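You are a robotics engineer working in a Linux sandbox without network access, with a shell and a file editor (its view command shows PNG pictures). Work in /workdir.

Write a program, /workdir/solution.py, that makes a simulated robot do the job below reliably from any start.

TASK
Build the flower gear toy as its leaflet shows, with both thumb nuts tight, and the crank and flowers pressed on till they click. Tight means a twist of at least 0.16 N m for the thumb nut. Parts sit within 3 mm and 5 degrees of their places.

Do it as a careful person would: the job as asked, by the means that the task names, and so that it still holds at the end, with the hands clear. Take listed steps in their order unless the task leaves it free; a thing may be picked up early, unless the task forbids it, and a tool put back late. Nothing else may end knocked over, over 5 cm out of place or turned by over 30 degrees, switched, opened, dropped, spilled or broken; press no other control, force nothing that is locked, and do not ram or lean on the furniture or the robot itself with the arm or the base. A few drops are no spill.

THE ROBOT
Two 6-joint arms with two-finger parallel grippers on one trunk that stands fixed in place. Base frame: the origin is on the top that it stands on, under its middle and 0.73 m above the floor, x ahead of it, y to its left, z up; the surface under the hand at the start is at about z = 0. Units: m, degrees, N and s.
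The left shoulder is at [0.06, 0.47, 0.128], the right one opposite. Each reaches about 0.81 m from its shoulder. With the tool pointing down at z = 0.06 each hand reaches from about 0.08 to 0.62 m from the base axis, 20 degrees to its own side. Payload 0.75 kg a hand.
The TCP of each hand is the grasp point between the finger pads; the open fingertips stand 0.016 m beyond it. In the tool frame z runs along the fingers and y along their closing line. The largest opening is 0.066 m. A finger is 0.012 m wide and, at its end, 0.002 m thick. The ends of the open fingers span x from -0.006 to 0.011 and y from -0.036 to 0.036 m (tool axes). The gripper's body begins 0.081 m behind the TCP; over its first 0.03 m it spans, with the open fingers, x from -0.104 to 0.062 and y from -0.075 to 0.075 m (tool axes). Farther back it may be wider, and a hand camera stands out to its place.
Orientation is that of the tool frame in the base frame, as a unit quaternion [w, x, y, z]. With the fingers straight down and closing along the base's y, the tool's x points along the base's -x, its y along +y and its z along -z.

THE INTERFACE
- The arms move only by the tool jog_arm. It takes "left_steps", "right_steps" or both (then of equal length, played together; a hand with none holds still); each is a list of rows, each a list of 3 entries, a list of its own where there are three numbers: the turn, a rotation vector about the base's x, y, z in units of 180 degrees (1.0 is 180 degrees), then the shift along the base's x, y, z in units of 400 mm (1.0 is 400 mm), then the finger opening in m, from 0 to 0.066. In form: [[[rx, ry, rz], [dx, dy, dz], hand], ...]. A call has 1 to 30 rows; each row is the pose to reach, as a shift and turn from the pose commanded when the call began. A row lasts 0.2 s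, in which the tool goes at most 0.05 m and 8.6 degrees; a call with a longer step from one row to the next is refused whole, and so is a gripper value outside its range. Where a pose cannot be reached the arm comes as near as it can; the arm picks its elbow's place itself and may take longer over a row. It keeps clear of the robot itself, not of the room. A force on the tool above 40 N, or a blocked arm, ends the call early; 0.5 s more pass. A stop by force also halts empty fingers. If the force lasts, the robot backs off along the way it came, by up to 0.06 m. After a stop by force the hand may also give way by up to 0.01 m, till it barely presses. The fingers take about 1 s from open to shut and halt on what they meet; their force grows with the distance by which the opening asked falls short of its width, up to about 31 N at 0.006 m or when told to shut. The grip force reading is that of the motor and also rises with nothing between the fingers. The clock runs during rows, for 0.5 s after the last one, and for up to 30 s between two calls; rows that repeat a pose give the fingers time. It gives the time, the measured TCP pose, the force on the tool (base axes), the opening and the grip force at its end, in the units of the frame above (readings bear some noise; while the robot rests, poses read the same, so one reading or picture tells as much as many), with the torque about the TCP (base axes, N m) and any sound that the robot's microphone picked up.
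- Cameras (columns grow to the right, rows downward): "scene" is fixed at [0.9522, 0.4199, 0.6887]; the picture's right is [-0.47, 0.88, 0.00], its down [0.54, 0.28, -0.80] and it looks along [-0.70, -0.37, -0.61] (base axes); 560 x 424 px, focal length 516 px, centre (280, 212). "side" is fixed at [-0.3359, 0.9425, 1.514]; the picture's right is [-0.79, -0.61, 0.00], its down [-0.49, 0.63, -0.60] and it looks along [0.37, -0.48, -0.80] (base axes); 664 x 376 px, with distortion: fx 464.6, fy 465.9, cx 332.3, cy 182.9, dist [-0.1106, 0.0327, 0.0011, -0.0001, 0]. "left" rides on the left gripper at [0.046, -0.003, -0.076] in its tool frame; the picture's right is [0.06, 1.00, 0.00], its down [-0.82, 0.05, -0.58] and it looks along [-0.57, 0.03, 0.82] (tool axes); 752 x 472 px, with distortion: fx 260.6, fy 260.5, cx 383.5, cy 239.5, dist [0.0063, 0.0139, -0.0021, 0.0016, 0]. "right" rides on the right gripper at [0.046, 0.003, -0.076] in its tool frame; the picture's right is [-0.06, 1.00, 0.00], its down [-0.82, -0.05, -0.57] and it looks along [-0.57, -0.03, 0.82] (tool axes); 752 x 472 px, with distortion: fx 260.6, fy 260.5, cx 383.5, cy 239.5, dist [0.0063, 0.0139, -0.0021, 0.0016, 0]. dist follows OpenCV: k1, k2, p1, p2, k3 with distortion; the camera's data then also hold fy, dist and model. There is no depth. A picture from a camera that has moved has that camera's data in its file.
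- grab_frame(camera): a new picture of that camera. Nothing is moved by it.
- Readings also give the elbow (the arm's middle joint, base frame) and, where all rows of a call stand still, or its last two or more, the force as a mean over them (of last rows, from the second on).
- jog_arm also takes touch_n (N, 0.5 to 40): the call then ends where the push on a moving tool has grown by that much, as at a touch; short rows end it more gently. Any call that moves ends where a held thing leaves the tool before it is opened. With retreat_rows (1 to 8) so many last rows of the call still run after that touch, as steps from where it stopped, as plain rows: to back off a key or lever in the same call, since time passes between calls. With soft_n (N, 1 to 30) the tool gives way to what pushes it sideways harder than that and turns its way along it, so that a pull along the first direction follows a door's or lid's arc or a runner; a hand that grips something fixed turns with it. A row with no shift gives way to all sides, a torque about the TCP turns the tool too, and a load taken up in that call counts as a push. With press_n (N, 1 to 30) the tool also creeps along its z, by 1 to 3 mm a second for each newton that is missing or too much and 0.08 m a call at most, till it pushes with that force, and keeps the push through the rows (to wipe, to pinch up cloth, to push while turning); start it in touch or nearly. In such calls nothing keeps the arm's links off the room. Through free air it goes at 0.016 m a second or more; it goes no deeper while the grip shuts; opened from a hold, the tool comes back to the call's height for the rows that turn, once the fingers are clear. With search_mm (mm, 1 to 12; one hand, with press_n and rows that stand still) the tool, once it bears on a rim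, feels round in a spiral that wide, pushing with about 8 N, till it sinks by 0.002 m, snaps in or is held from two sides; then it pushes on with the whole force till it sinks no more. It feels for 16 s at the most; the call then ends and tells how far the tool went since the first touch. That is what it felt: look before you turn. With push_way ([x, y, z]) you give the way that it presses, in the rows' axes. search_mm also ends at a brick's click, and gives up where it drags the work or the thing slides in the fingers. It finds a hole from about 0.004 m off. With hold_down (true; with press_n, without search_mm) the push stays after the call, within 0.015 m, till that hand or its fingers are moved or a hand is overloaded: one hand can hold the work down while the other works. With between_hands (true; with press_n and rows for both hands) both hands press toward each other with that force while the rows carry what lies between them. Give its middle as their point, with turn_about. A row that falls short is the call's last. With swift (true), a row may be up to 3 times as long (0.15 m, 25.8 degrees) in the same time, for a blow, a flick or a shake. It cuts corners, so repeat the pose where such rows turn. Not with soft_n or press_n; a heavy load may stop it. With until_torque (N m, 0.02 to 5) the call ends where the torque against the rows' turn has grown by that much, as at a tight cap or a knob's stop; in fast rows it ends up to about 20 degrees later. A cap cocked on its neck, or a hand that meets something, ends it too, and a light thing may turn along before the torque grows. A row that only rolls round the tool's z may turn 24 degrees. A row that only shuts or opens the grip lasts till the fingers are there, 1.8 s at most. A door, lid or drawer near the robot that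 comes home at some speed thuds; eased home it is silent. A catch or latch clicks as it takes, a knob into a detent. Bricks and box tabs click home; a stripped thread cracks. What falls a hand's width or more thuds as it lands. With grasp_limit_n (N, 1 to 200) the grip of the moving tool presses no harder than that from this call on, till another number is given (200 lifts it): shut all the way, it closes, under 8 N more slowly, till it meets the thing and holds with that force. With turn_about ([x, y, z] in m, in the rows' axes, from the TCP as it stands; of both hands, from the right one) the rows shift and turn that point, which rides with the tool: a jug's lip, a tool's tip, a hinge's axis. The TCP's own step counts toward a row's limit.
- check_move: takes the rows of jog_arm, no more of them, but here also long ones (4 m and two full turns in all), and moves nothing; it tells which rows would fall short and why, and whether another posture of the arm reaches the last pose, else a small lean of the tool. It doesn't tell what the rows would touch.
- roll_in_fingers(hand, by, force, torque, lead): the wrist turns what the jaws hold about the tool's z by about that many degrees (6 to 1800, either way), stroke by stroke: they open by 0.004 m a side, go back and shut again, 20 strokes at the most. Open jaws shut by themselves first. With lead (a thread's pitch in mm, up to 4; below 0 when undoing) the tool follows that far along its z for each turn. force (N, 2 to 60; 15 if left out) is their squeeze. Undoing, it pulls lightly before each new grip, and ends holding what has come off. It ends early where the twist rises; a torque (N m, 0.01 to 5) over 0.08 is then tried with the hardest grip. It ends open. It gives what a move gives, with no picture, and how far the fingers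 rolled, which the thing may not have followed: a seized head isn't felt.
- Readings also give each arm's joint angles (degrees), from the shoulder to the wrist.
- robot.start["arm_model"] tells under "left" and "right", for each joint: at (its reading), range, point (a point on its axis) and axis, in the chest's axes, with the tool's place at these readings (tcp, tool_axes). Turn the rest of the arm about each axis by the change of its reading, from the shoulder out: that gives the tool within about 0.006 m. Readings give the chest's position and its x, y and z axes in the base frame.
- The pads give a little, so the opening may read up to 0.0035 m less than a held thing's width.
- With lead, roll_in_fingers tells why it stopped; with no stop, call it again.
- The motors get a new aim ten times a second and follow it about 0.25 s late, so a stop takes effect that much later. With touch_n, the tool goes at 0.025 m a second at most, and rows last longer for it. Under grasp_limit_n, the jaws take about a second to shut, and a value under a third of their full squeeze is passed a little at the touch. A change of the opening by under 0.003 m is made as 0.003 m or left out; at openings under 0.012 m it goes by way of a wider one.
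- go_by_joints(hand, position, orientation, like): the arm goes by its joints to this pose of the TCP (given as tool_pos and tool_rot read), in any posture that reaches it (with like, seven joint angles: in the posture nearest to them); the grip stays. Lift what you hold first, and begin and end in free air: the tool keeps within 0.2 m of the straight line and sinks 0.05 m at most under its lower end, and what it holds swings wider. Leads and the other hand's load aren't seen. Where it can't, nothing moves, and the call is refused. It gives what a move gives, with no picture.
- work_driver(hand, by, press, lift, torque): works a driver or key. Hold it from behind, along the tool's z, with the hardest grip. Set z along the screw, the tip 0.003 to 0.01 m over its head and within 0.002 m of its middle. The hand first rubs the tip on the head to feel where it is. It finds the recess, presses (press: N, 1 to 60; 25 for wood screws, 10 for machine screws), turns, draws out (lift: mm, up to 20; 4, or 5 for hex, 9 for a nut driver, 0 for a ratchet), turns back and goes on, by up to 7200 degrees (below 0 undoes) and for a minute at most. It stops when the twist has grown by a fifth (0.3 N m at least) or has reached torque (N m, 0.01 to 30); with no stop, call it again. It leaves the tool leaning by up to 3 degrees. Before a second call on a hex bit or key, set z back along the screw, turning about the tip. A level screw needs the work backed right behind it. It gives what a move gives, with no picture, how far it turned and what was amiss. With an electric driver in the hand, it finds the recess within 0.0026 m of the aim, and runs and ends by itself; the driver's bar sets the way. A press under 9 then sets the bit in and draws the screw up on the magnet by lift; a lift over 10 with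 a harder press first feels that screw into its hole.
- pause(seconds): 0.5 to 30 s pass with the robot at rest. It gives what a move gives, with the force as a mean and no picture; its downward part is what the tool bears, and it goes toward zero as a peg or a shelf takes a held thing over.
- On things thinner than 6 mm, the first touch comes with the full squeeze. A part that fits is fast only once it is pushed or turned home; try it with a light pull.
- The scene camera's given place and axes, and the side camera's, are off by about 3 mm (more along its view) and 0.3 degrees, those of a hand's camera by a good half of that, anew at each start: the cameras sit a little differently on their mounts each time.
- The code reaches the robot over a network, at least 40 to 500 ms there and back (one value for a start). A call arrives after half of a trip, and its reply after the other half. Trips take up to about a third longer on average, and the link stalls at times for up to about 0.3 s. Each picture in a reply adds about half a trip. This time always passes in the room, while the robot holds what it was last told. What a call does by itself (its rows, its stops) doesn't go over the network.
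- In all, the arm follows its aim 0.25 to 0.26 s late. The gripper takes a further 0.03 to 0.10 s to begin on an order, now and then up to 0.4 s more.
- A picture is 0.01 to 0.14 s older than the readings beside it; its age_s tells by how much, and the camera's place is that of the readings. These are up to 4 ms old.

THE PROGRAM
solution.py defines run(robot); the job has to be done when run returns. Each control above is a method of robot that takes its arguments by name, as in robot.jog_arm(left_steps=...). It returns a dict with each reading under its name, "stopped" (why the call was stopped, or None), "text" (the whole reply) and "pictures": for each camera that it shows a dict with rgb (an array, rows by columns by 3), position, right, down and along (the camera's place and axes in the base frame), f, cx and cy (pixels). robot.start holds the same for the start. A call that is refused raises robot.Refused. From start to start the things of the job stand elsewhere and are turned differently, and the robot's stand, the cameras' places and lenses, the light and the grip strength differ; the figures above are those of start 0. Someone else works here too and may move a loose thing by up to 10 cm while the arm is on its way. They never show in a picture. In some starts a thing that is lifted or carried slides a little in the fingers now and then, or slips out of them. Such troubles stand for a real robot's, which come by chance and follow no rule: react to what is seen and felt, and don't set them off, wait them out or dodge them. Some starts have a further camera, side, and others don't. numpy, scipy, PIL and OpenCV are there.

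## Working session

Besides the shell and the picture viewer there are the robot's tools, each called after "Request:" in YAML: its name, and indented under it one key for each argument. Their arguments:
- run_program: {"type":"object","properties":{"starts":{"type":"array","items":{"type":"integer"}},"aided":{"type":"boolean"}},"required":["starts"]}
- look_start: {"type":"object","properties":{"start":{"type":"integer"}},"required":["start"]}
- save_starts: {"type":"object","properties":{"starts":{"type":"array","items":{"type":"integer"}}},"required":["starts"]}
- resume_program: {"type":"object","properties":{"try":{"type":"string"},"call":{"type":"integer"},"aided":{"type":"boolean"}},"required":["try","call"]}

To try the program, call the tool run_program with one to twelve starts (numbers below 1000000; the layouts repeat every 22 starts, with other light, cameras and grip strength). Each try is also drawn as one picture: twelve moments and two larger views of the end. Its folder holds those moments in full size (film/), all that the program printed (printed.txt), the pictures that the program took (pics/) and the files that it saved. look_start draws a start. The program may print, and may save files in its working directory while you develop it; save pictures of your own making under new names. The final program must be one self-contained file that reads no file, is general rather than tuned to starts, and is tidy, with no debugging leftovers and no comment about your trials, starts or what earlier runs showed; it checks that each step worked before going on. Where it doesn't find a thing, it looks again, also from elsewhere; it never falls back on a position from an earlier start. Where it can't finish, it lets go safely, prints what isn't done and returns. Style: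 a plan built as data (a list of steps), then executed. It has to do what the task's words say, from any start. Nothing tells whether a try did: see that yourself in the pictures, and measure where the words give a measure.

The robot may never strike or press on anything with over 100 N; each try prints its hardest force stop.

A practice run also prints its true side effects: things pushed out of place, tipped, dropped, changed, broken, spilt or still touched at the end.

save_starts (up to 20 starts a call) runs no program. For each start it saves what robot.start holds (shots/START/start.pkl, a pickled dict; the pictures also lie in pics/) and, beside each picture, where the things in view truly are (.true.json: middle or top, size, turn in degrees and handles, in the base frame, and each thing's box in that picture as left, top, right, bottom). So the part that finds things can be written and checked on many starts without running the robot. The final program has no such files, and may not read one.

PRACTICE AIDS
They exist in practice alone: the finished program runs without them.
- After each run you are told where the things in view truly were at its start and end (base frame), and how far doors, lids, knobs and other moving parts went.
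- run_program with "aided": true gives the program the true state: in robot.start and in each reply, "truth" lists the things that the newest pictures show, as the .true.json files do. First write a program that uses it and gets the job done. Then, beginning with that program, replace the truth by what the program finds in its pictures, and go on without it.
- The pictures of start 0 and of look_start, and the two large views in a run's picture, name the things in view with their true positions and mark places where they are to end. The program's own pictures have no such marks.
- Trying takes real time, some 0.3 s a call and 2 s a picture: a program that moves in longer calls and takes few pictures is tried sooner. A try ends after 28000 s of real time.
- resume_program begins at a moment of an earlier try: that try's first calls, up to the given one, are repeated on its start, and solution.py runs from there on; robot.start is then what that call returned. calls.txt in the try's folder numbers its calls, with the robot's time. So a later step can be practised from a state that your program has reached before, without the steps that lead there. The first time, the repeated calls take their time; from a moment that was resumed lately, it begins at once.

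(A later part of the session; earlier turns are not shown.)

```bash
cd /workdir; cat src/e_survey.py src/d_sight.py
```

```text
from d_sight import *


# ---------------------------------------------------------------- where the hands and the fixtures truly are

class Fixture:
    """A flat thing on the table whose edges tell a camera where it is."""

    def __init__(self, size, foot, top, colour, holes=()):
        self.size, self.top, self.colour = size, top, np.float32(colour)
        outlines = [(oblong(*size), 4.0, 1)] + [(hole, 1.5, -1) for hole in holes]
        parts = [(lifted(at, top), lifted(way, 0) * sense, np.full(len(at), (top - foot) * (sense > 0)))
                 for outline, step, sense in outlines for at, way, _ in [along_outline(outline, step)]]
        self.points, self.ways, self.drops = (np.concatenate(column) for column in zip(*parts))

    def edges(self, view, frame):
        """Edge points with their directions and numbers. A side face in view shows at its top or at its foot."""
        points, ways = placed(frame, self.points), self.ways @ frame[:3, :3].T
        feet = points - self.drops[:, None] * Z
        faced = (self.drops > 0) & ((np.cross(ways, Z) * (view.eye - points)).sum(1) > 0)
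        along = unit(view.pixels(points + 0.1 * ways) - view.pixels(points))
        apart = np.abs((along[:, ::-1] * [-1, 1] * (view.pixels(feet) - view.pixels(points))).sum(1))
        tops, both = np.flatnonzero(~faced | (apart > 4) | (apart < 0.5)), np.flatnonzero(faced & (apart > 4))
        numbers = np.r_[tops, both]
        return np.r_[self.points[tops], self.points[both] - self.drops[both, None] * Z], self.ways[numbers], numbers


WARM, PALE = (1, 0, -0.7), (0, 0.3, 0.7)
FIXTURES = {
    "base": Fixture(BASE_SIZE, 0, BASE_TOP, WARM, [SLOT] + [circle(3.1, (u, AXLE_LINE)) for u in HOLES.values()]),
    "gear board": Fixture(BOARD_SIZE, 0, BOARD_TOP, WARM),
    "flower board": Fixture(BOARD_SIZE, 0, BOARD_TOP, WARM),
    "strip": Fixture(STRIP_SIZE, REST_TOP, REST_TOP + STRIP_THICK, PALE, STRIP_HOLES),
}
OFFSET, FLEX, STAND, LOCAL, MOUNT = slice(0, 6), slice(6, 12), slice(12, 15), slice(15, 21), slice(21, 27)
ARM_SPREAD = np.r_[[2.5 * DEG] * 6, [0.15 * DEG] * 6, [1.5] * 3, [0.3] * 3, [0.07 * DEG] * 3, [2.0] * 3, [0.2 * DEG] * 3]


class Survey:
    """One Kalman filter for each arm's errors, its camera's seat, and the fixtures' places."""

    def __init__(self):
        self.slots, self.known = {}, set()
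        spreads = []
        for name in list(SIDE) + list(FIXTURES):
            spread = ARM_SPREAD if name in SIDE else [30.0, 30.0, 0.2]
            self.slots[name] = np.arange(len(spread)) + len(spreads)
            spreads += list(spread)
        self.state, self.cover = np.zeros(len(spreads)), np.diag(np.square(spreads))
        self.last_seen_from = {hand: 0 * Z for hand in SIDE}

    def frame(self, name):
        return flat_pose(*self.state[self.slots[name]])

    def doubt(self, name, shift, yaw):
        slot = self.slots[name]
        self.cover[slot, slot] += np.square([shift, shift, yaw])

    def put(self, name, x, y, yaw):
        slot = self.slots[name]
        self.state[slot] = x, y, yaw
        self.cover[slot, :] = self.cover[:, slot] = 0
        self.doubt(name, 20.0, 0.1)
        self.known.add(name)

    def pinned(self, frame, names=FIXTURES):
        """A pose in the frame of the nearest fixture, so that it follows when that one is measured anew."""
        name = min(self.known & set(names), key=lambda name: length((self.frame(name) - frame)[:2, 3]), default=None)
        return (inverse(self.frame(name)) @ frame if name else frame), name

    def offsets(self, hand):
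        return self.state[self.slots[hand]][OFFSET]

    def _bend(self, hand, joints):
        errors = self.state[self.slots[hand]]
        return errors[OFFSET] + errors[FLEX] * (gravity_load(*forward(hand, joints)) - USUAL_LOAD)

    def _local(self, hand):
        return nudged(np.eye(4), self.state[self.slots[hand]][LOCAL])

    def mount(self, hand):
        return nudged(CAMERA_SEAT[hand], self.state[self.slots[hand]][MOUNT])

    def tool(self, hand, joints):
        """The tool's true pose at these readings."""
        tool = forward(hand, joints + self._bend(hand, joints))[0]
        return shifted(tool, self.state[self.slots[hand]][STAND]) @ self._local(hand)

    def joints_for(self, hand, tool):
        """The readings at which the tool truly has this pose; NaN out of reach."""
        true = backward(hand, shifted(tool @ inverse(self._local(hand)), -self.state[self.slots[hand]][STAND]))
        return true if np.isnan(true).any() else true - self._bend(hand, true - self.offsets(hand))

    def _camera_slope(self, view):
        """How the camera shifts and turns with each entry of the state."""
        tool = self.tool(view.hand, view.joints)
        view.pose = tool @ self.mount(view.hand)
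        _, points, lines = forward(view.hand, view.joints + self._bend(view.hand, view.joints))
        joints = jacobian(view.eye, points, lines)
        own = np.kron(np.eye(2), tool[:3, :3])
        local = own.copy()
        local[:3, 3:] = -cross_matrix(view.eye - tool[:3, 3]) @ tool[:3, :3]
        slope = np.zeros((6, len(self.state)))
        load = gravity_load(*forward(view.hand, view.joints)) - USUAL_LOAD
        slope[:, self.slots[view.hand]] = np.c_[joints, joints * load, np.eye(6)[:, :3], local, own]
        return slope

    def _fixture_slope(self, name, slope, points, view, camera):
        rows = -twist_slope(slope, points, view.eye) @ camera
        rows[:, self.slots[name]] += twist_slope(slope, points, self.frame(name)[:3, 3])[:, [0, 1, 5]]
        return rows

    def advance(self, view, strain=1.0):
        """The local error fades with the way gone since the last picture."""
        tool = forward(view.hand, view.joints)[0]
        marker = tool[:3, 3] + 100 * tool[:3, 0]
        keep = 0.9 * np.exp(-length(marker - self.last_seen_from[view.hand]) / 80)
        self.last_seen_from[view.hand] = marker
        slot = self.slots[view.hand][LOCAL]
        self.state[slot] *= keep
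        self.cover[slot, :] *= keep
        self.cover[:, slot] *= keep
        self.cover[slot, slot] += ARM_SPREAD[LOCAL] ** 2 * (strain ** 2 - keep ** 2)
        view.pose = self.tool(view.hand, view.joints) @ self.mount(view.hand)

    def hide_fingers(self, view):
        fingers, tool = np.zeros_like(view.blind), view.pose @ inverse(self.mount(view.hand))
        for hull in finger_hulls(view.width):
            view.paint(fingers, placed(tool, hull))
        fingers[int(0.8 * len(fingers)):] = 1
        view.blind |= cv2.dilate(fingers, np.ones((5, 5)))

    def seat_camera(self, view):
        """Fits the fingers' edges, which tells how the camera sits on the hand. Gives the share that fits."""
        points, ways = finger_edges(view.width)
        image, slot = -16 * np.sqrt(np.maximum(view.rgb.max(2), 1, dtype=np.float32)), self.slots[view.hand][MOUNT]
        before, prior = self.state.copy(), np.linalg.inv(self.cover)
        for reach in shrinking(25):
            view.pose = self.mount(view.hand)
            edges = Edges(view, image, points, ways, reach)
            for _ in range(3):
                gaps, slope, at = edges.misfit(points)
                rows = np.zeros((len(gaps), len(before)))
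                rows[:, slot] = -twist_slope(slope, at, view.eye)
                weighted = rows.T * robust_weights(gaps, reach / 2.5)
                information = prior + weighted @ rows
                self.state += np.linalg.solve(information, weighted @ gaps + prior @ (before - self.state))
                view.pose = self.mount(view.hand)
        if edges.share() > 0.6:
            self.cover = np.linalg.inv(information)
        else:
            self.state = before
        return edges.share()

    def _match(self, view, name, reach, blind):
        frame, fixture = self.frame(name), FIXTURES[name]
        points, ways, numbers = fixture.edges(view, frame)
        edges = Edges(view, view.rgb @ fixture.colour, placed(frame, points), ways @ frame[:3, :3].T, reach, blind=blind)
        return edges, points, numbers

    def _reach(self, view, name, blind):
        """How far from the model its edges may lie in the picture; None if too little of it is in view."""
        edges, points, _ = self._match(view, name, 2, blind)
        if edges.open.sum() < 20:
            return None
        edges.found = edges.open
        _, slope, points = edges.misfit(placed(self.frame(name), points))
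        rows = self._fixture_slope(name, slope, points, view, self._camera_slope(view))
        return float(np.clip(3 * np.sqrt(np.percentile(((rows @ self.cover) * rows).sum(1), 75)), 3, 30))

    def _share(self, view, name, blind):
        edges, _, numbers = self._match(view, name, 2, blind)
        return len(set(numbers[edges.found & (np.abs(edges.offsets) < 1)])) / max(len(set(numbers[edges.open])), 1)

    def locate(self, view, names, blind=None):
        """Fits the fixtures' edges in a picture. Tells for each one in view whether it did fit."""
        reaches = {name: reach for name in names for reach in [self._reach(view, name, blind)] if reach}
        if not reaches:
            return {}
        before, prior = self.state.copy(), np.linalg.inv(self.cover)
        for reach in shrinking(max(reaches.values())):
            matches = {name: self._match(view, name, reach, blind) for name in reaches}
            for _ in range(3):
                camera = self._camera_slope(view)
                information, pull = prior.copy(), prior @ (before - self.state)
                for name, (edges, points, _) in matches.items():
                    gaps, slope, points = edges.misfit(placed(self.frame(name), points))
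                    rows = self._fixture_slope(name, slope, points, view, camera)
                    weighted = rows.T * robust_weights(gaps, reach / 2.5) * np.minimum(edges.strength[edges.found] / 12, 1)
                    information += weighted @ rows
                    pull += weighted @ gaps
                self.state += np.linalg.solve(information, pull)
            self._camera_slope(view)
        shares = {name: self._share(view, name, blind) for name in reaches}
        view.surprise, view.shares = float((self.state - before) @ prior @ (self.state - before)), shares  #dbg
        worst = min(shares, key=shares.get)
        if shares[worst] > 0.5:
            self.cover = np.linalg.inv(information)
            return dict.fromkeys(shares, True)
        self.state = before
        self._camera_slope(view)
        return {worst: False, **self.locate(view, set(reaches) - {worst}, blind)}

    def search(self, view, name, near, span, yaws):
        """Finds a fixture's oblong in a picture by its colour, and takes that as its place."""
        fixture, cell, rim = FIXTURES[name], 2.0, 8.0
        image, seen = view.rgb @ fixture.colour, (view.blind == 0).astype(np.float32)
        inner = tuple(int(side / cell) | 1 for side in fixture.size)
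        bands = [tuple(side + int(grow * rim / cell) for side in inner) for grow in (-2, 0, 2)]
        extent = [np.arange(-half, half + 1, cell) for half in np.array(fixture.size) / 2 + span + rim]
        grid = np.stack([*np.meshgrid(*extent), np.full((len(extent[1]), len(extent[0])), fixture.top)], -1)
        best = (-np.inf, None)
        for yaw in yaws:
            points = placed(flat_pose(*near, yaw), grid)
            at = view.pixels(points)
            weight = sampled(seen, at)
            sums = [cv2.boxFilter(np.dstack([sampled(image, at) * weight, weight]), -1, band, normalize=False,
                                  borderType=cv2.BORDER_CONSTANT) for band in bands]
            inside, outside = sums[1] - sums[0], sums[2] - sums[1]
            score = inside[..., 0] / (inside[..., 1] + 50) - outside[..., 0] / (outside[..., 1] + 1)
            score[(np.abs(points[..., :2] - near) > span).any(-1)] = -np.inf
            index = np.unravel_index(np.argmax(score), score.shape)
            best = max(best, (score[index], (*points[index][:2], yaw)), key=lambda entry: entry[0])
        self.put(name, *best[1])
from c_things import *


# ---------------------------------------------------------------- pictures

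def reported_pose(picture):
    axes = np.column_stack([picture["right"], picture["down"], picture["along"]])
    return pose(np.array(picture["position"]) * 1000, Rotation.from_matrix(axes).as_matrix())


class View:
    """A hand camera's picture, freed of distortion, with the camera's pose."""

    def __init__(self, hand, picture, joints, width):
        self.hand, self.joints, self.width = hand, joints, width
        self.focal = np.array([picture["f"], picture.get("fy", picture["f"])])
        self.centre = np.array([picture["cx"], picture["cy"]])
        lens = np.array([[self.focal[0], 0, self.centre[0]], [0, self.focal[1], self.centre[1]], [0, 0, 1]])
        self.size = np.array(picture["rgb"].shape[1::-1])
        maps = cv2.initUndistortRectifyMap(lens, np.array(picture.get("dist", [0.0] * 5)), None, lens,
                                           tuple(self.size), cv2.CV_32FC1)
        self.rgb = cv2.GaussianBlur(cv2.remap(picture["rgb"], *maps, cv2.INTER_CUBIC), (0, 0), 0.6)
        inside = cv2.remap(np.ones(self.rgb.shape[:2], np.uint8), *maps, cv2.INTER_NEAREST)
        self.blind = 1 - cv2.erode(inside, np.ones((5, 5)), borderValue=0)
        self.pose, self.masks = reported_pose(picture), {}

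    @property
    def eye(self):
        return self.pose[:3, 3]

    def ahead(self, points):
        return (points - self.eye) @ self.pose[:3, :3]

    def pixels(self, points):
        local = self.ahead(points)
        return local[..., :2] / np.maximum(local[..., 2:], 1.0) * self.focal + self.centre

    def rays(self, pixels):
        flat = (np.asarray(pixels, float) - self.centre) / self.focal
        return unit(np.concatenate([flat, np.ones_like(flat[..., :1])], -1) @ self.pose[:3, :3].T)

    def on_level(self, pixels, z):
        rays = self.rays(pixels)
        return self.eye + rays * ((z - self.eye[2]) / np.minimum(rays[..., 2:], -1e-3))

    def shows(self, points, blind=None):
        at = self.pixels(np.atleast_2d(points))[None]
        return sampled(self.blind if blind is None else blind, at, cv2.INTER_NEAREST, 1)[0] == 0

    def paint(self, mask, corners, value=1, origin=(0, 0)):
        """Fills the outline of a convex body, given by its corners."""
        corners = corners[self.ahead(corners)[:, 2] > 8]
        if len(corners) > 2:
            at = np.round(np.clip(self.pixels(corners) - origin, -5000, 5000) * 16).astype(np.int32)
            cv2.fillConvexPoly(mask, cv2.convexHull(at), value, shift=4)


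def sampled(image, pixels, method=cv2.INTER_LINEAR, outside=0):
    pixels = np.clip(pixels, -1e4, 1e4).astype(np.float32)
    return cv2.remap(image, pixels[..., 0], pixels[..., 1], method, borderValue=outside)


class Edges:
    """Model edge points matched to the steps that a picture shows across them.

    A one-channel image has to fall outward; in a colour image any step counts."""

    def __init__(self, view, image, points, ways, reach, least=4.0, blind=None):
        blind = view.blind if blind is None else blind
        self.view = view
        self.open = view.shows(points, blind) if len(points) else np.zeros(0, bool)
        self.found = self.open.copy()
        self.pixels, self.normals = np.zeros((2, len(points), 2))
        self.offsets, self.strength = np.zeros((2, len(points)))
        if not self.open.any():
            return
        at = view.pixels(points[self.open])
        tangents = unit(view.pixels(points[self.open] + 0.01 * ways[self.open]) - at)
        normals = np.c_[-tangents[:, 1], tangents[:, 0]]
        steps = np.arange(-np.ceil(reach) - 1, np.ceil(reach) + 1.1, 0.5)
        lines = at[:, None] + steps[:, None] * normals[:, None]
        profile = np.mean([sampled(image, lines + side * tangents[:, None]) for side in (-0.8, 0, 0.8)], 0, np.float32)
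        fall = profile[:, :-2] - profile[:, 2:]
        fall = np.linalg.norm(fall, axis=2) if fall.ndim == 3 else fall
        fall[sampled(blind, lines[:, 1:-1], cv2.INTER_NEAREST, 1) > 0] = np.nan
        before, here, after = fall[:, :-2], fall[:, 1:-1], fall[:, 2:]
        peaks = (here >= before) & (here >= after) & (here > least)
        best = np.argmax(np.where(peaks, here * np.exp(-0.5 * (steps[2:-2] / reach) ** 2), 0), 1)
        rows = np.arange(len(at))
        before, here, after = (np.nan_to_num(a[rows, best]) for a in (before, here, after))
        offsets = steps[best + 2] + 0.25 * (before - after) / np.minimum(before - 2 * here + after, -1e-6)
        self.found[self.open] = peaks[rows, best]
        self.offsets[self.open], self.strength[self.open] = offsets, here
        self.pixels[self.open], self.normals[self.open] = at + offsets[:, None] * normals, normals

    def share(self, within=1.0):
        return float((self.found & (np.abs(self.offsets) < within)).sum() / max(self.open.sum(), 1))

    def misfit(self, points):
        """For the matched points: the gaps to the picture's edges, and how a shift of each closes them."""
        points, normals = points[self.found], self.normals[self.found] * self.view.focal
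        local = self.view.ahead(points)
        gaps = ((self.pixels[self.found] - self.view.pixels(points)) * self.normals[self.found]).sum(1)
        slope = np.c_[normals, -(normals * local[:, :2]).sum(1) / local[:, 2]] / local[:, 2:]
        return gaps, slope @ self.view.pose[:3, :3].T, points


def twist_slope(slope, points, about):
    return np.c_[slope, np.cross(points - about, slope)]


def robust_weights(gaps, scale):
    return 1 / (1 + (gaps / scale) ** 2) ** 2 / scale ** 2


def shrinking(reach, last=2.0):
    reaches = [last, last]
    while reaches[0] < reach:
        reaches.insert(0, reaches[0] * 1.7)
    return reaches
```

```bash
cd /workdir; cat src/a_geom.py src/b_kin.py; cat dev/build.py dev/tail.py
```

```text
from collections import namedtuple

import cv2
import numpy as np
from scipy.spatial.transform import Rotation

DEG = np.pi / 180
X, Y, Z = np.eye(3)


# ---------------------------------------------------------------- geometry

def unit(v):
    return v / np.maximum(np.linalg.norm(v, axis=-1, keepdims=True), 1e-12)


def length(v):
    return float(np.linalg.norm(v))


def angle_between(a, b):
    return float(np.arccos(np.clip(unit(a) @ unit(b), -1, 1)))


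def wrapped(angle, period=2 * np.pi):
    return (angle + period / 2) % period - period / 2


def heading(angle):
    return np.array([np.cos(angle), np.sin(angle), 0.0])


def turn(vector):
    return cv2.Rodrigues(np.asarray(vector, float))[0]


def turn_vector(matrix):
    return Rotation.from_matrix(matrix).as_rotvec()


def turn_onto(a, b):
    """The smallest turn that takes direction a onto direction b."""
    axis = np.cross(a, b)
    if length(axis) < 1e-9:
        axis = np.cross(a, X if abs(a[0]) < 0.9 else Y)
    return turn(unit(axis) * angle_between(a, b))


def pose(place=(0, 0, 0), axes=np.eye(3)):
    result = np.eye(4)
    result[:3, :3], result[:3, 3] = axes, place
    return result


def flat_pose(x, y, yaw, z=0.0):
    return pose((x, y, z), turn(Z * yaw))


def inverse(frame):
    return pose(-frame[:3, 3] @ frame[:3, :3], frame[:3, :3].T)


def placed(frame, points):
    return np.asarray(points, float) @ frame[:3, :3].T + frame[:3, 3]


def shifted(frame, shift):
    return pose(frame[:3, 3] + shift, frame[:3, :3])


def nudged(frame, twist):
    """The frame after a shift and a turn about its own origin, both in outer axes."""
    return pose(frame[:3, 3] + twist[:3], turn(twist[3:]) @ frame[:3, :3])


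def twist_between(start, end):
    return np.r_[end[:3, 3] - start[:3, 3], turn_vector(end[:3, :3] @ start[:3, :3].T)]


def cross_matrix(v):
    return np.array([[0, -v[2], v[1]], [v[2], 0, -v[0]], [-v[1], v[0], 0]])


def yaw_of(frame):
    return float(np.arctan2(frame[1, 0], frame[0, 0]))


def circle(radius, centre=(0, 0), corners=32, start=0.0):
    angles = start + np.arange(corners) * 2 * np.pi / corners
    return np.c_[np.cos(angles), np.sin(angles)] * radius + centre


def oblong(long, wide, centre=(0, 0)):
    return np.array([[-1, -1], [1, -1], [1, 1], [-1, 1]]) * [long / 2, wide / 2] + centre


def lifted(outline, z):
    return np.c_[outline, np.full(len(outline), float(z))]


def along_outline(outline, step):
    """Evenly spaced points of a closed outline, their directions and their sides' numbers."""
    sides = np.roll(outline, -1, 0) - outline
    ends = np.cumsum(np.linalg.norm(sides, axis=1))
    count = max(int(ends[-1] / step), 10)
    at = (np.arange(count) + 0.5) * ends[-1] / count
    side = np.searchsorted(ends, at)
    ways = unit(sides)[side]
    return outline[side] + sides[side] - ways * (ends[side] - at)[:, None], ways, side


Prism = namedtuple("Prism", "outline bottom top tapers white", defaults=((1.0, 1.0), False))


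class Shape:
    """A solid of convex prisms along z, with the rims of its holes (outline, z, facing)."""

    def __init__(self, prisms, rims=(), step=1.0):
        self.corners, self.white = [], [prism.white for prism in prisms]
        planes, self.first, points, ways, faces = [], [], [], [], []
        for outline, bottom, top, tapers, _ in prisms:
            first, sides, centre = len(planes), len(outline), outline.mean(0)
            low, high = (lifted(centre + (outline - centre) * taper, z) for taper, z in zip(tapers, (bottom, top)))
            self.corners.append(np.r_[low, high])
            self.first.append(first)
            outward = unit(np.cross(np.roll(low, -1, 0) - low, high - low))
            planes += list(np.c_[outward, (outward * low).sum(1)]) + [[0, 0, -1, -bottom], [0, 0, 1, top]]
            for ring, cap, sense in ((low, sides, -1), (high, sides + 1, 1)):
                at, way, side = along_outline(ring[:, :2], step)
                points.append(lifted(at, ring[0, 2]))
                ways.append(lifted(way, 0) * sense)
                faces.append(np.c_[np.full(len(side), cap), side] + first)
            count = max(int((top - bottom) / step), 1)
            for share in (np.arange(count) + 0.5) / count:
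                points.append(low + share * (high - low))
                ways.append(unit(high - low))
                faces.append(np.c_[np.roll(np.arange(sides), 1), np.arange(sides)] + first)
        self.planes, self.points = np.array(planes, float), np.concatenate(self.corners)
        self.low, self.high = self.points.min(0), self.points.max(0)
        self.middle = (self.low + self.high) / 2
        self.radius = np.linalg.norm(self.points - self.middle, axis=1).max()
        points, ways, faces = map(np.concatenate, (points, ways, faces))
        beside = self.planes[faces[:, 1], :3] + self.planes[faces[:, 0], :3] * np.where(ways[:, 2:] == 0, -1, 1)
        bare = self.depths(points + 0.02 * beside) < 0
        self.edge_points, self.edge_ways, self.edge_faces = points[bare], ways[bare], faces[bare]
        self.rims = [(lifted(at, z), lifted(way, 0) * -facing, facing)
                     for outline, z, facing in rims for at, way, _ in [along_outline(outline, step)]]

    def depths(self, points):
        """How deep each point lies in the solid; below zero outside it."""
        heights = points @ self.planes[:, :3].T - self.planes[:, 3]
        return -np.maximum.reduceat(heights, self.first, axis=1).min(1)

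    def first_hit(self, eye, points):
        """Where the rays from the eye enter the solid: 1 at the point, infinity for a miss."""
        slope = (points - eye) @ self.planes[:, :3].T
        slope[np.abs(slope) < 1e-9] = 1e-9
        at = (self.planes[:, 3] - self.planes[:, :3] @ eye) / slope
        enter = np.maximum.reduceat(np.where(slope < 0, at, -np.inf), self.first, axis=1)
        leave = np.minimum.reduceat(np.where(slope > 0, at, np.inf), self.first, axis=1)
        return np.where((enter < leave) & (leave > 0), enter, np.inf).min(1)

    def edges(self, eye):
        """The edge points seen from the eye, their directions, and which of them bound the silhouette."""
        facing = (self.planes[:, :3] @ eye > self.planes[:, 3])[self.edge_faces]
        upright = self.edge_ways[:, 2] != 0
        keep = np.where(upright, facing[:, 0] != facing[:, 1], facing.any(1))
        points = [self.edge_points[keep]]
        ways = [(self.edge_ways * np.where(facing[:, 0], 1, -1)[:, None])[keep]]
        for at, way, side in self.rims:
            if (eye[2] - at[0, 2]) * side > 0:
                points.append(at)
                ways.append(way)
        points, ways = np.concatenate(points), np.concatenate(ways)
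        distance = np.linalg.norm(points - eye, axis=1)
        hit = self.first_hit(eye, points + 0.05 * unit(np.cross(points - eye, ways)))
        seen = hit > 1 - 0.6 / distance
        return points[seen], ways[seen], np.isinf(hit[seen])
from a_geom import *


# ---------------------------------------------------------------- the arms' build

SIDE = {"left": 1, "right": -1}
SHOULDER = np.array([60.0, 470.0, 128.0])
UPPER_ARM, FOREARM, HAND = np.array([60.0, 0.0, 300.0]), 300.0, 199.7
JOINT_RANGE = np.array([[-170, -98, 12, -165, 14, -168], [170, 67, 165, 165, 121, 168]]) * DEG
USUAL_LOAD = np.array([0.0, 7.0, 4.0, 0.0, 0.0, 0.0])


def shoulder_of(hand):
    return SHOULDER * [1, SIDE[hand], 1]


def forward(hand, joints):
    """The tool's pose at these joint angles, with a point on each joint's axis and the axes."""
    roll = -SIDE[hand] * Z
    place, axes, points, lines = shoulder_of(hand), np.eye(3), [], []
    links = ((roll, 0 * Z), (Y, UPPER_ARM), (Y, FOREARM * Z), (roll, 0 * Z), (Y, 0 * Z), (roll, HAND * Z))
    for angle, (line, link) in zip(joints, links):
        points.append(place)
        lines.append(axes @ line)
        axes = axes @ turn(line * angle)
        place = place + axes @ link
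    return pose(place, axes), np.array(points), np.array(lines)


def jacobian(place, points, lines):
    return np.r_[np.cross(lines, place - points).T, lines.T]


def backward(hand, tool):
    """The joint angles for one or many poses of the tool (elbow up, wrist unflipped); NaN out of reach."""
    wrist = tool[..., :3, 3] - HAND * tool[..., :3, 2] - shoulder_of(hand)
    upper, span = length(UPPER_ARM), np.linalg.norm(wrist, axis=-1)
    span = np.where((span > 150) & (span < upper + FOREARM - 1), span, np.nan)
    kink = np.arctan2(UPPER_ARM[0], UPPER_ARM[2])
    bend = np.arccos((span ** 2 - upper ** 2 - FOREARM ** 2) / (2 * upper * FOREARM))
    lean = np.arccos(wrist[..., 2] / span) - np.arctan2(FOREARM * np.sin(bend), upper + FOREARM * np.cos(bend))
    outward = unit(wrist * [1, 1, 0])
    cos, sin = np.cos(lean + bend)[..., None], np.sin(lean + bend)[..., None]
    rest = np.stack([cos * outward - sin * Z, outward[..., [1, 0, 2]] * [-1, 1, 0], sin * outward + cos * Z], -2) @ tool[..., :3, :3]
    sense = -SIDE[hand]
    return np.stack([sense * np.arctan2(wrist[..., 1], wrist[..., 0]), lean - kink, bend + kink,
                     sense * np.arctan2(rest[..., 1, 2], rest[..., 0, 2]), np.arccos(np.clip(rest[..., 2, 2], -1, 1)),
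                     sense * np.arctan2(rest[..., 2, 1], -rest[..., 2, 0])], -1)


def margins(joints):
    """How far each joint is from the nearer end of its range."""
    return np.minimum(joints - JOINT_RANGE[0], JOINT_RANGE[1] - joints)


def in_range(joints):
    return bool((margins(joints) > 0).all())


def gravity_load(tool, points, lines):
    """The torque of the arm's weight on each joint, in N m."""
    masses = ((0.6 * points[2] + 0.4 * points[1], 0.8, 1), (0.5 * (points[2] + points[4]), 0.8, 2),
              (0.55 * points[4] + 0.45 * tool[:3, 3], 1.0, 5))
    return sum(0.0098 * mass * (np.cross(centre - points, -Z) * lines).sum(1) * (np.arange(6) <= last)
               for centre, mass, last in masses)


def hanging(yaw, pitch=0.0):
    """Tool axes with the fingers down and the camera looking along yaw; pitch leans the fingers that way."""
    return turn(Z * yaw) @ turn(-Y * pitch) @ np.diag([-1.0, 1.0, -1.0])


# Sections of a finger in the tool's axes: z, x from and to, y from and to (beyond half the opening).
FINGER = np.array([[15.0, -1.6, 8.4, 0.0, 0.9], [-30.0, -18.0, 18.0, 4.5, 21.0], [-50.0, -25.5, 29.5, 6.0, 27.0],
                   [-72.0, -25.5, 29.5, 6.0, 27.0]])
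PAD = np.array([3.4, 0.0, 15.0])
FINGER_EDGES = np.array([[[8.35, 0.85, 15.0], [15.25, 16.53, -20.0]], [[-14.35, 3.51, -20.0], [-1.59, -0.06, 15.0]],
                         [[-0.5, 0.0, 14.9], [6.5, 0.0, 14.9]]])
CAMERA_SEAT = {"left": pose((46.2, -2.5, -77.3), turn(np.array([-28.05, -26.4, 83.62]) * DEG)),
               "right": pose((46.5, 3.0, -77.3), turn(np.array([-26.81, -28.51, 90.25]) * DEG))}


def on_fingers(points, width):
    """Points of one finger, for both fingers at this opening."""
    return [(points + Y * width / 2) * [1, side, 1] for side in (1, -1)]


def finger_hulls(width):
    rings = [np.array([[x, y, z] for x in (x0, x1) for y in (y0, y1)]) for z, x0, x1, y0, y1 in FINGER]
    return [hull for low, high in zip(rings, rings[1:]) for hull in on_fingers(np.r_[low, high], width)]


def finger_edges(width):
    shares = np.linspace(0.05, 0.95, 14)[:, None]
    points = np.concatenate([start + shares * (end - start) for start, end in FINGER_EDGES])
    ways = np.repeat(unit(FINGER_EDGES[:, 1] - FINGER_EDGES[:, 0]), len(shares), 0)
    return np.concatenate(on_fingers(points, width)), np.r_[-ways, ways * [1, -1, 1]]


def skin(start, end, spacing):
    """Points over the faces of a tapering box between two sections (z, x from, x to, y from, y to)."""
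    start, end = np.array(start, float), np.array(end, float)
    rings = [start + share * (end - start) for share in np.linspace(0, 1, int(abs(end[0] - start[0]) / spacing) + 2)]
    return np.concatenate([lifted(np.r_[outline, along_outline(outline, spacing)[0]], z) for z, x0, x1, y0, y1 in rings
                           for outline in [oblong(x1 - x0, y1 - y0, ((x0 + x1) / 2, (y0 + y1) / 2))]])


FINGER_SKIN = np.concatenate([skin(a, b, spacing) for a, b, spacing in zip(FINGER, FINGER[1:], (3.5, 7, 11))])
BODY_SKIN = np.concatenate([skin((near, *box), (far, *box), 16) for near, far, box in (
    (-70, -105, (-30, 34, -81, 81)), (-67, -115, (34, 65, -27, 27)), (-87, -153, (-109, -30, -35, 35)),
    (-105, -235, (-42, 42, -46, 46)))])


def hand_points(width):
    return np.concatenate(on_fingers(FINGER_SKIN, width) + [BODY_SKIN])
"""python3 dev/build.py [final | resume RUN STEP] [stop=N]"""
import sys,glob,re
args=sys.argv[1:]; final='final' in args
imports=[]; body=[]
for f in sorted(glob.glob('/workdir/src/[a-z]_*.py')):
    lines=[]
    for l in open(f).read().split('\n'):
        if re.match(r'from [a-z]_\w+ import \*',l): continue
        if re.match(r'(import|from) ',l): imports.append(l); continue
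        if final and l.rstrip().endswith('#dbg'): continue
        lines.append(l)
    body.append('\n'.join(lines).strip('\n'))
imports=list(dict.fromkeys(imports))
std=[i for i in imports if re.search(r'collections|itertools|functools|dataclasses',i)]; rest=sorted((i for i in imports if i not in std),key=lambda i:(i.startswith('from'),i))
head=open('/workdir/src/head.txt').read() if glob.glob('/workdir/src/head.txt') else ''
text=head+'\n'.join(std)+'\n\n'+'\n'.join(rest)+'\n\n'+'\n\n\n'.join(body)+'\n'
if not final:
    opts=dict(a.split('=') for a in args if '=' in a)
    text+='\nOPTS=%r\n'%opts+open('/workdir/dev/tail.py').read()
    if 'exp' in opts: text+='\n'+open('/workdir/dev/%s.py'%opts['exp']).read()
open('/workdir/solution.py','w').write(text); compile(text,'solution.py','exec'); print(len(text.split('\n')),'lines')
import os,pickle,time,traceback,sys,resource
np.set_printoptions(precision=2,suppress=True,linewidth=200)
def log(*a): print(*a,file=LOG,flush=True)
def show(t): return t*[1,1,1,1/DEG,1/DEG,1/DEG]
def describe(T): return 'tilt%d yaw%d'%(angle_between(T[:3,2],-Z)/DEG,np.arctan2(-T[0,1],T[1,1])/DEG)
class Rec:
    def __init__(s,r): s.r=r; s.start=r.start; s.Refused=r.Refused; s.n=0; s.last={k:v for k,v in r.start.items() if k!='pictures'}; s.log=[]; os.makedirs('snaps',exist_ok=True); s.calls=0; s.tag=''
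    def grab_frame(s,camera):
        r=s.r.grab_frame(camera=camera); s.calls+=1
        d=dict(r['pictures'][camera]); d.update(cam=camera,read=s.last,truth=r.get('truth'),tag=s.tag); d['rgb']=cv2.imencode('.jpg',d['rgb'][...,::-1],[1,97,cv2.IMWRITE_JPEG_SAMPLING_FACTOR,cv2.IMWRITE_JPEG_SAMPLING_FACTOR_444])[1]
        pickle.dump(d,open(f'snaps/{s.n:03d}_{camera}.pkl','wb')); s.n+=1
        return r
    def __getattr__(s,name):
        f=getattr(s.r,name)
        def g(**kw):
            r=f(**kw); s.calls+=1
            s.last={k:v for k,v in r.items() if k not in('pictures','truth')}
            s.log.append((s.calls,name,kw,s.last))
            extra=[l for l in r['text'].split('\n') if not l.startswith(('t:','left_','right_','chest','left joints','right joints'))]
            if extra: log('   >>',s.calls,name,' | '.join(extra)[:300])
            return r
        return g
def state_of(crew):
    b=crew.bench
    return dict(survey=b.survey.__dict__,parts={n:{k:v for k,v in p.__dict__.items() if k not in('survey','kind')} for n,p in b.parts.items()},whites=b.whites,others={k:v[1] for k,v in b.others.items()},
        hands={h:dict(aim=a.aim,grip=a.grip,seats=a.seats,joints=a.joints) for h,a in crew.hands.items()},calls=crew.robot.calls)
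def restore(crew,d):
    b=crew.bench; b.survey.__dict__.update(d['survey']); b.whites=d['whites']
    for n,p in d['parts'].items(): b.parts[n].__dict__.update(p)
    for k,F in d['others'].items(): b.others[k]=({'robot':ROBOT_FEET,'rest':REST,'leaflet':LEAFLET}[k],F)
    for h,a in d['hands'].items(): crew.hands[h].__dict__.update(a)
    crew.robot.calls=d['calls']
def run(robot):
    global LOG
    LOG=open('log.txt','w'); robot=Rec(robot); crew=Crew(robot); first=0; t0=time.time()
    if 'resume' in OPTS:
        r,*k=OPTS['resume'].split(':'); first=int(k[-1]); restore(crew,pickle.load(open(f'/workdir/runs/{r}/state{int(k[0]):02d}.pkl','rb')))
    try:
        for k,(name,*args) in enumerate(PLAN):
            if k<first or k in eval(OPTS.get('skip','()')): continue
            pickle.dump(state_of(crew),open(f'state{k:02d}.pkl','wb'))
            if k>=int(OPTS.get('stop',99)): break
            log('STEP',k,name,args,'call',robot.calls,'t',robot.last['t'],'real %.0f cpu %.0f'%(time.time()-t0,time.process_time()))
            if not crew.do(name,*args): print('GAVE UP at',k,name,args); log('GAVE UP'); pickle.dump(state_of(crew),open('state99.pkl','wb')); break
        pickle.dump(state_of(crew),open(f'state{len(PLAN):02d}.pkl','wb'))
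        if 'stop' not in OPTS: crew.withdraw()
        log('END call',robot.calls,'real %.0f cpu %.0f'%(time.time()-t0,time.process_time()),'MB',resource.getrusage(0).ru_maxrss//1000)
    except Exception as e:
        pickle.dump(state_of(crew),open('state99.pkl','wb')); log('call',robot.calls)
        log(traceback.format_exc()); print('FAILED at step',k,name,args,repr(e))
    pickle.dump(robot.log,open('log.pkl','wb'))
```

```bash
cd /workdir; for r in runs/034_* runs/033_*; do echo "== $r"; sed -n '/STEP 19/,$p' $r/log.txt | grep -v "look\|>>" | cut -c1-170 | head -24; done
```

```text
== runs/034_start46
STEP 19 fit_sign [] call 664 t 1303.5 real 1793 cpu 46
  plan 5.8 1 legs, checks 2
 leg right hold 4.0 from [ 241.3 -400.7    5. ] tilt0 yaw90 to [235.   -27.95  10.  ] tilt0 yaw87 (17.0, 12.0)
  base again {'base': True, 'flower board': True}
  before 0.71 [ 0.05  0.04 -0.18 -0.55 -0.16 -0.38]
  grasp [ 1.19  1.    0.23 -0.35  0.08 -0.17] width 3.0 4.0
  peck [-0.  0.] [-0.43 -1.16 -0.15 -0.39  0.12 -0.07] [0.7, 1.6, 4.1]
  upright [-0.33 -2.93 11.98  0.35 -0.16  0.06] [-3.2, -7.1, -2.4]
  down [-0.14 -2.94 -0.03  0.08 -0.16 -0.06] [-1.0, -2.1, 9.5]
  seated 0.62 [-0.52 -0.16 -1.76  0.85  0.62 -0.05]
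  inspected 0.77 [-0.91 -2.25 -0.21 -0.63  1.03 -0.45]
END call 690 real 1859 cpu 47 MB 200
== runs/034_start57
STEP 19 fit_sign [] call 648 t 1176.3 real 1536 cpu 46
  plan 5.8 1 legs, checks 2
 leg right hold 4.0 from [ 232.41 -403.37    5.  ] tilt0 yaw89 to [232.03 -27.66  10.  ] tilt0 yaw87 (17.0, 12.0)
  base again {'base': True, 'flower board': True}
  before 0.81 [ 0.16  1.03 -1.02  0.24  0.18 -0.1 ]
  grasp [-0.05 -2.73  2.41 -0.09 -0.16 -0.4 ] width 2.9 4.0
  peck [-0.  0.] [ 4.45  1.25  6.56  0.53 -0.31 -0.15] [-0.2, -0.2, 18.5]
  peck [-0.  0.] [ 1.48  1.54  6.66  0.46 -0.26  0.41] [-1.8, -1.8, 15.0]
  peck [-0.  0.] [ 2.65 -0.47  6.43  0.42 -0.37  0.  ] [-3.1, -7.5, 16.0]
  peck [-0.  0.] [ 2.49  1.15  6.57  0.59 -0.21  0.02] [0.9, -1.8, 15.4]
  peck [-0.  0.] [ 1.8   0.43  6.58  0.47 -0.22  0.1 ] [-1.3, -5.1, 14.9]
  peck [-0.  0.] [-0.7  -1.04 -0.79 -0.08  0.24 -0.09] [-1.6, -7.3, 4.8]
  upright [-0.03 -1.79  9.08  0.18  0.13  0.22] [-4.3, -8.1, -1.9]
  down [-0.09 -1.65 -0.82 -0.05  0.18  0.36] [-2.7, -3.5, 15.6]
  seated 0.76 [-0.81  0.07 -1.02 -0.04  1.06  0.29]
  inspected 0.68 [-0.4  -1.62 -1.36 -1.29  0.97 -0.41]
END call 689 real 1644 cpu 48 MB 201
== runs/034_start58
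STEP 19 fit_sign [] call 675 t 1377.6 real 1916 cpu 43
  plan 5.8 1 legs, checks 2
 leg right hold 4.0 from [ 238.33 -410.77    5.  ] tilt0 yaw90 to [227.18 -25.9   10.  ] tilt0 yaw92 (17.0, 12.0)
  before 0.63 [ 1.19 -0.35 -0.02 -0.99 -1.7  -0.54]
  grasp [ 0.81  2.41  2.68 -0.14  0.3  -0.28] width 2.8 4.0
  peck [-0. -0.] [-1.17  0.88  5.22 -0.23 -0.11  0.05] [-2.0, -2.0, 12.8]
  peck [-0. -0.] [-0.78  0.17  5.18 -0.09 -0.14  0.1 ] [0.1, -1.4, 15.6]
  peck [0.3  0.01] [-0.35 -0.38  4.89 -0.09 -0.14  0.14] [-1.2, -5.0, 15.9]
  peck [0.6  0.02] [-0.45 -0.44  4.85 -0.21 -0.28  0.15] [-1.3, -1.5, 15.0]
  peck [0.6  0.02] [ 0.01 -1.63  0.61 -0.4  -0.09  0.32] [-1.8, -3.4, 6.5]
  upright [-0.87 -2.91 11.98  0.25 -0.42  0.13] [-2.9, -7.8, 2.1]
  down [-0.62  2.64  9.32  1.2  -0.8   0.17] [-0.7, 1.3, 19.7]
  down [-0.62  2.34  8.64  0.2  -0.39  0.13] [-6.0, -16.8, 19.1]
  down [-0.4   2.65  8.82  0.6  -0.58  0.06] [-1.4, -5.6, 22.1]
  down [-0.2   2.26  8.45  0.25 -0.29  0.03] [-0.9, -4.0, 26.8]
  seated 0.47 [ 1.53 -0.6   1.08 -0.63 -2.05 -1.28]
  inspected 0.76 [ -0.24  -3.35   7.06 -14.66   0.18  -0.75]
TROUBLE fit_sign () call 713 the sign is not right in its place 
found flower board True [ 310.71 -351.75   -1.58]
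  plan 5.8 1 legs, checks 2
 leg left hold 4.0 from [226.31 -31.37  17.06] tilt14 yaw-88 to [226.5  -28.36  10.  ] tilt0 yaw-87 (17.0, 12.0)
  before 0.82 [ 0.53 -0.5  -0.68  0.31 -0.39  0.79]
  grasp [-0.75  1.2  -0.85 -0.22 -0.39 -0.02] width 2.8 4.0
  peck [-0. -0.] [-1.31  1.03  2.19  0.22  0.16  0.  ] [1.5, -3.4, 3.5]
== runs/034_start59
== runs/034_start60
STEP 19 fit_sign [] call 594 t 1065.4 real 1541 cpu 42
  plan 5.7 1 legs, checks 2
 leg right hold 4.0 from [ 234.47 -402.13    5.  ] tilt0 yaw89 to [219.2  -17.25  10.  ] tilt0 yaw90 (17.0, 12.0)
  base again {'base': True, 'flower board': True}
  before 0.76 [ 0.48  0.15 -0.23 -0.82 -0.88 -0.62]
  grasp [ 1.38 -0.58  2.35 -0.23 -0.    0.05] width 2.6 4.0
  peck [-0.  0.] [ 1.07  0.27  6.1   0.49 -0.2   0.25] [-1.2, -1.9, 11.3]
  peck [-0.  0.] [ 1.67 -0.13  6.13  0.48 -0.31  0.16] [0.0, -1.6, 18.0]
  peck [-0.  0.] [ 1.17 -1.2   6.08  0.33 -0.28 -0.03] [-3.4, -9.5, 12.6]
  peck [-0.3  0. ] [ 0.04 -3.35 -1.81 -0.46 -0.05  0.13] [-1.1, -4.3, 2.2]
  upright [ 0.82 -5.17 10.46  0.16 -0.15  0.08] [-3.4, -9.2, -0.7]
  down [ 0.85 -4.74 -0.79  0.07 -0.12  0.14] [-1.2, -1.8, 11.0]
  seated 0.70 [ 0.31 -0.87 -3.73 -0.29 -0.09  0.02]
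  inspected 0.71 [ 2.67 -1.69 -6.04 -1.57  1.28 -1.  ]
TROUBLE fit_sign () call 624 the sign is not right in its place 
  plan 5.5 1 legs, checks 2
 leg right hold 4.0 from [222.13 -14.48   3.96] tilt2 yaw89 to [219.38 -16.98  10.  ] tilt0 yaw90 (17.0, 12.0)
  before 0.25 [-0.2  -0.5  -0.08  0.62 -1.67 -3.22]
  grasp [ 2.42 -1.13  0.64  0.09 -0.29 -0.08] width 2.6 4.0
  peck [-0. -0.] [ 1.44 -1.1   2.24  0.34  0.06 -0.02] [-1.9, -5.4, 9.3]
  upright [ 3.55 -5.83  9.66  0.1  -0.17 -0.  ] [-4.4, -9.4, 0.1]
  down [ 4.73 -2.15  8.44  1.22 -0.38 -0.17] [-2.8, -6.1, 19.1]
TROUBLE fit_sign () call 656 the sign went beside its place 
  peck [-0. -0.] [ 1.54 -2.22  1.45  0.18 -0.16 -0.1 ] [-0.6, -3.5, 7.7]
== runs/034_start61
== runs/034_start62
== runs/034_start63
== runs/034_start64
STEP 19 fit_sign [] call 641 t 1117.7 real 1616 cpu 43
  plan 5.8 1 legs, checks 2
 leg right hold 4.0 from [ 232.   -400.04    5.  ] tilt0 yaw89 to [230.68  -5.6   10.  ] tilt0 yaw94 (17.0, 12.0)
  before 0.75 [ 0.07  0.82 -1.02  0.02 -0.02 -0.02]
  grasp [ 2.22  0.91  1.07 -0.17 -0.03 -0.13] width 2.9 4.0
  peck [-0. -0.] [-0.01 -3.41 -2.29 -0.41  0.   -0.06] [-0.7, -3.0, 2.3]
  upright [-0.27 -3.89 13.95  0.43 -0.21  0.18] [-3.2, -8.3, 2.6]
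  down [ 0.6   0.15 13.69  1.5  -0.7   0.11] [-3.0, -8.8, 19.5]
  down [ 1.96  3.17 13.76  1.44 -0.45 -0.04] [-4.7, -9.3, 18.7]
  down [ 2.16  5.29 13.66  1.4  -0.57  0.15] [-1.3, -0.9, 26.9]
TROUBLE fit_sign () call 657 the sign went beside its place 
  peck [-0. -0.] [-0.4  -2.52  1.02 -0.11  0.26  0.12] [-3.2, -9.0, 6.4]
  upright [-1.8  -2.39 12.52  0.74 -0.25  0.51] [-3.0, -4.7, -0.8]
  down [-0.82 -1.77  1.87  0.33 -0.36  0.23] [-1.6, -5.6, 11.1]
  seated 0.66 [ 0.35 -0.9  -2.71 -0.55 -0.12  0.03]
  inspected 0.66 [ 3.73  0.41 -4.29  4.81 -1.74  2.87]
TROUBLE fit_sign () call 678 the sign is not right in its place 
  base again {'base': True, 'flower board': True}
  plan 5.6 1 legs, checks 2
 leg left hold 4.0 from [232.75  -7.7    5.71] tilt5 yaw-82 to [228.82  -8.37  10.  ] tilt0 yaw-84 (17.0, 12.0)
  base again {'base': True, 'flower board': True}
  before 0.29 [ 0.09  1.23  0.06  1.42 -1.24  2.05]
  grasp [ 0.74 -0.08 -0.86 -0.11 -0.13  0.22] width 2.9 4.0
  peck [-0. -0.] [-0.43  2.11 -0.61  0.71  0.29  0.21] [-4.9, 14.0, 1.2]
== runs/034_start65
STEP 19 fit_sign [] call 603 t 1210.8 real 1677 cpu 40
  plan 5.8 1 legs, checks 2
 leg right hold 4.0 from [ 239.96 -397.5     5.  ] tilt0 yaw90 to [229.86 -25.36  10.  ] tilt0 yaw91 (17.0, 12.0)
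  before 0.85 [-0.35  0.41 -0.38  0.04 -0.33 -0.96]
  grasp [-0.41  1.69  1.81  0.18  0.21  0.1 ] width 3.0 4.0
  peck [-0. -0.] [-0.45 -0.74 -2.56 -0.49  0.16  0.08] [0.7, -1.2, 5.6]
  upright [-1.03 -1.06  9.26  0.57 -0.3   0.15] [-3.0, -6.2, 0.0]
  down [ 0.07 -0.03 -1.14  0.02 -0.21 -0.02] [-4.1, -11.6, 7.4]
  seated 0.75 [ 0.9  -1.05  0.73 -1.47 -1.42 -0.22]
  inspected 0.73 [-0.92 -0.22 -1.37 -1.03  2.2  -0.6 ]
END call 629 real 1750 cpu 41 MB 201
== runs/034_start77
STEP 19 fit_sign [] call 573 t 1054.4 real 1535 cpu 39
  plan 5.8 1 legs, checks 2
 leg right hold 4.0 from [ 221.39 -406.55    5.  ] tilt0 yaw92 to [232.71 -29.8   10.  ] tilt0 yaw91 (17.0, 12.0)
  before 0.73 [-0.03  0.2  -0.47 -0.54  0.17 -0.44]
  grasp [-0.3   1.3   0.35 -0.21  0.17 -0.4 ] width 2.8 4.0
  peck [-0. -0.] [-0.38 -1.06  0.99 -0.24  0.17 -0.17] [0.1, -0.9, 7.4]
  upright [-0.6  -1.01 12.48  0.65 -0.04  0.13] [-2.3, -6.4, -1.6]
  down [-0.61 -0.86  0.21  0.04  0.04  0.06] [0.4, -1.7, 10.1]
  seated 0.69 [ 0.99 -0.58 -0.42 -0.15 -1.33 -0.2 ]
  inspected 0.73 [-2.12 -0.9   0.78 -0.85  2.47 -0.54]
END call 599 real 1597 cpu 40 MB 209
== runs/034_start92
== runs/033_start51
STEP 19 fit_sign [] call 619 t 1150.9 real 1618 cpu 58
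  plan 8.0 1 legs, checks 8
 leg right hold 4.0 from [ 238.8  -401.69    5.  ] tilt9 yaw90 to [231.41 -33.34  10.  ] tilt9 yaw93 (17.0, 12.0)
  before 0.77 [ 0.84 -1.69  0.71 -2.42 -1.33 -0.22]
  grasp [-0.64  1.1   0.84  0.08  0.1  -0.3 ] width 2.9 4.0
  peck [-0. -0.] [ 0.66 -1.96 -2.07 -0.51  0.04 -0.17] [-0.6, -1.2, 3.0]
  upright [ 0.3  -1.42 11.42  0.5  -0.14  0.09] [-4.2, -6.4, -2.4]
  down [ 0.19 -1.23 -0.67 -0.   -0.07  0.03] [-1.2, -4.1, 9.0]
  seated 0.82 [ 0.08  1.   -2.17  0.38 -0.24 -0.  ]
  inspected 0.72 [-0.81 -0.18  0.24 -0.95  0.66 -0.66]
END call 645 real 1681 cpu 59 MB 209
== runs/033_start52
STEP 19 fit_sign [] call 641 t 1244.4 real 1760 cpu 57
  plan 9.7 1 legs, checks 16
 leg right hold 4.0 from [ 235.35 -400.23    5.  ] tilt19 yaw90 to [228.42 -29.42  10.  ] tilt19 yaw85 (17.0, 12.0)
  before 0.75 [ 0.73  0.01 -0.33 -0.42 -1.2   0.17]
  grasp [-0.17 -0.17  0.07  0.2  -0.06 -0.07] width 2.9 4.0
  peck [-0.  0.] [ 0.05 -0.9  -1.06 -0.33  0.09 -0.04] [-0.8, 2.3, 3.2]
  upright [-0.08 -1.22 12.02  0.9  -0.29  0.22] [-3.3, -8.3, 0.1]
  down [ 0.82 -0.57 -0.37  0.01 -0.14  0.18] [-5.5, -11.2, 5.3]
  seated 0.64 [ 0.1   0.91 -1.05  0.84  0.56 -0.2 ]
  inspected 0.83 [ 0.04  0.64 -0.48 -0.35  0.7  -0.24]
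END call 667 real 1821 cpu 58 MB 202
== runs/033_start53
STEP 19 fit_sign [] call 577 t 1039.4 real 1535 cpu 56
  plan 8.5 1 legs, checks 12
 leg right hold 4.0 from [ 238.07 -398.67    5.  ] tilt9 yaw87 to [204.57 -36.12  10.  ] tilt9 yaw90 (17.0, 12.0)
  before 0.83 [ 0.11  0.61 -1.39 -0.8  -0.14 -0.03]
  grasp [-1.67  0.37  0.8  -0.22  0.24 -0.34] width 2.6 4.0
  peck [-0. -0.] [ 0.05  1.7   6.03  0.03 -0.36  0.43] [-2.0, -4.9, 15.7]
  peck [-0.6 -0. ] [-0.45 -0.5  -2.04 -0.5   0.16 -0.04] [0.1, 0.1, 2.2]
  upright [-0.49 -0.77 10.61  0.62 -0.24  0.26] [-3.5, -5.8, -0.7]
  down [-0.04 -0.15 -0.79 -0.13 -0.03 -0.07] [-5.3, -12.8, 6.9]
  seated 0.79 [ 0.71  1.29 -1.87  0.35 -0.5   0.16]
  inspected 0.79 [-0.59 -0.03 -1.25 -1.48  2.18 -0.81]
END call 606 real 1617 cpu 57 MB 201
== runs/033_start54
STEP 19 fit_sign [] call 630 t 1054.2 real 1592 cpu 54
  plan 7.2 1 legs, checks 6
 leg right hold 4.0 from [ 239.39 -398.89    5.  ] tilt9 yaw90 to [224.49 -35.46  10.  ] tilt9 yaw87 (17.0, 12.0)
  before 0.78 [ 0.04  0.9  -1.52 -0.61 -0.1  -0.13]
  grasp [ 0.91  1.17  1.37 -0.22  0.37 -0.16] width 3.0 4.0
  peck [-0.  0.] [-1.29 -3.03 -2.17 -0.87  0.29  0.1 ] [-2.0, -4.2, 4.6]
  upright [-1.21 -0.71 12.47  0.67 -0.15 -0.01] [-2.0, -4.8, -0.4]
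  down [-1.26 -0.89 -0.61 -0.03 -0.19  0.03] [-1.3, -3.8, 8.5]
  seated 0.80 [ 0.04  1.19 -3.81 -0.25 -0.69  0.07]
  inspected 0.79 [-0.4  -0.79 -1.76 -0.87  0.74 -0.52]
END call 656 real 1654 cpu 55 MB 201
== runs/033_start55
STEP 19 fit_sign [] call 545 t 1032.3 real 1501 cpu 50
TROUBLE fit_sign () call 545 the sign cannot be grasped 
TROUBLE fit_sign () call 564 the sign cannot be grasped 
TROUBLE fit_sign () call 582 the sign cannot be grasped 
TROUBLE fit_sign () call 600 the sign cannot be grasped 
TROUBLE fit_sign () call 618 the sign cannot be grasped 
  base again {'base': False, 'gear board': True}
TROUBLE fit_sign () call 636 the sign cannot be grasped 
TROUBLE fit_sign () call 654 the sign cannot be grasped 
GAVE UP
END call 657 real 1637 cpu 60 MB 209
== runs/033_start56
STEP 19 fit_sign [] call 760 t 1324.0 real 1842 cpu 73
  plan 6.9 1 legs, checks 6
 leg right hold 4.0 from [ 241.24 -399.2     5.  ] tilt9 yaw90 to [227.46 -24.2   10.  ] tilt9 yaw89 (17.0, 12.0)
  before 0.69 [ 0.23  0.25 -0.46 -0.13 -0.58 -0.66]
  grasp [ 0.11  1.11  1.61 -0.36 -0.01 -0.2 ] width 2.7 4.0
  peck [-0.  0.] [-0.53  0.03  6.44  0.23 -0.16  0.15] [-1.0, -1.5, 18.0]
  peck [ 0.3 -0. ] [-1.02 -0.02  6.57  0.37 -0.12  0.14] [-0.1, 1.8, 17.8]
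  peck [ 0.3 -0. ] [-0.15 -0.08  6.83  0.44  0.04 -0.11] [-3.0, -6.2, 14.6]
  peck [ 0.6 -0. ] [ 0.74 -1.01  6.62  0.35 -0.13  0.09] [-1.9, -6.7, 15.0]
  peck [ 0.6 -0. ] [ 0.22 -1.92 -2.25 -0.27  0.25  0.02] [-2.0, -1.9, 4.4]
  upright [-0.36 -2.33 10.48  0.76 -0.29  0.27] [-2.3, -7.8, 0.6]
  down [ 0.27 -1.87 -0.54  0.26  0.01  0.04] [-1.5, -6.8, 5.8]
  seated 0.78 [ 0.59 -0.5  -1.35  0.51 -0.42 -0.05]
  inspected 0.77 [-1.11 -1.84 -0.69 -1.67  2.31 -1.1 ]
END call 798 real 1945 cpu 75 MB 209
== runs/033_start66
== runs/033_start70
```

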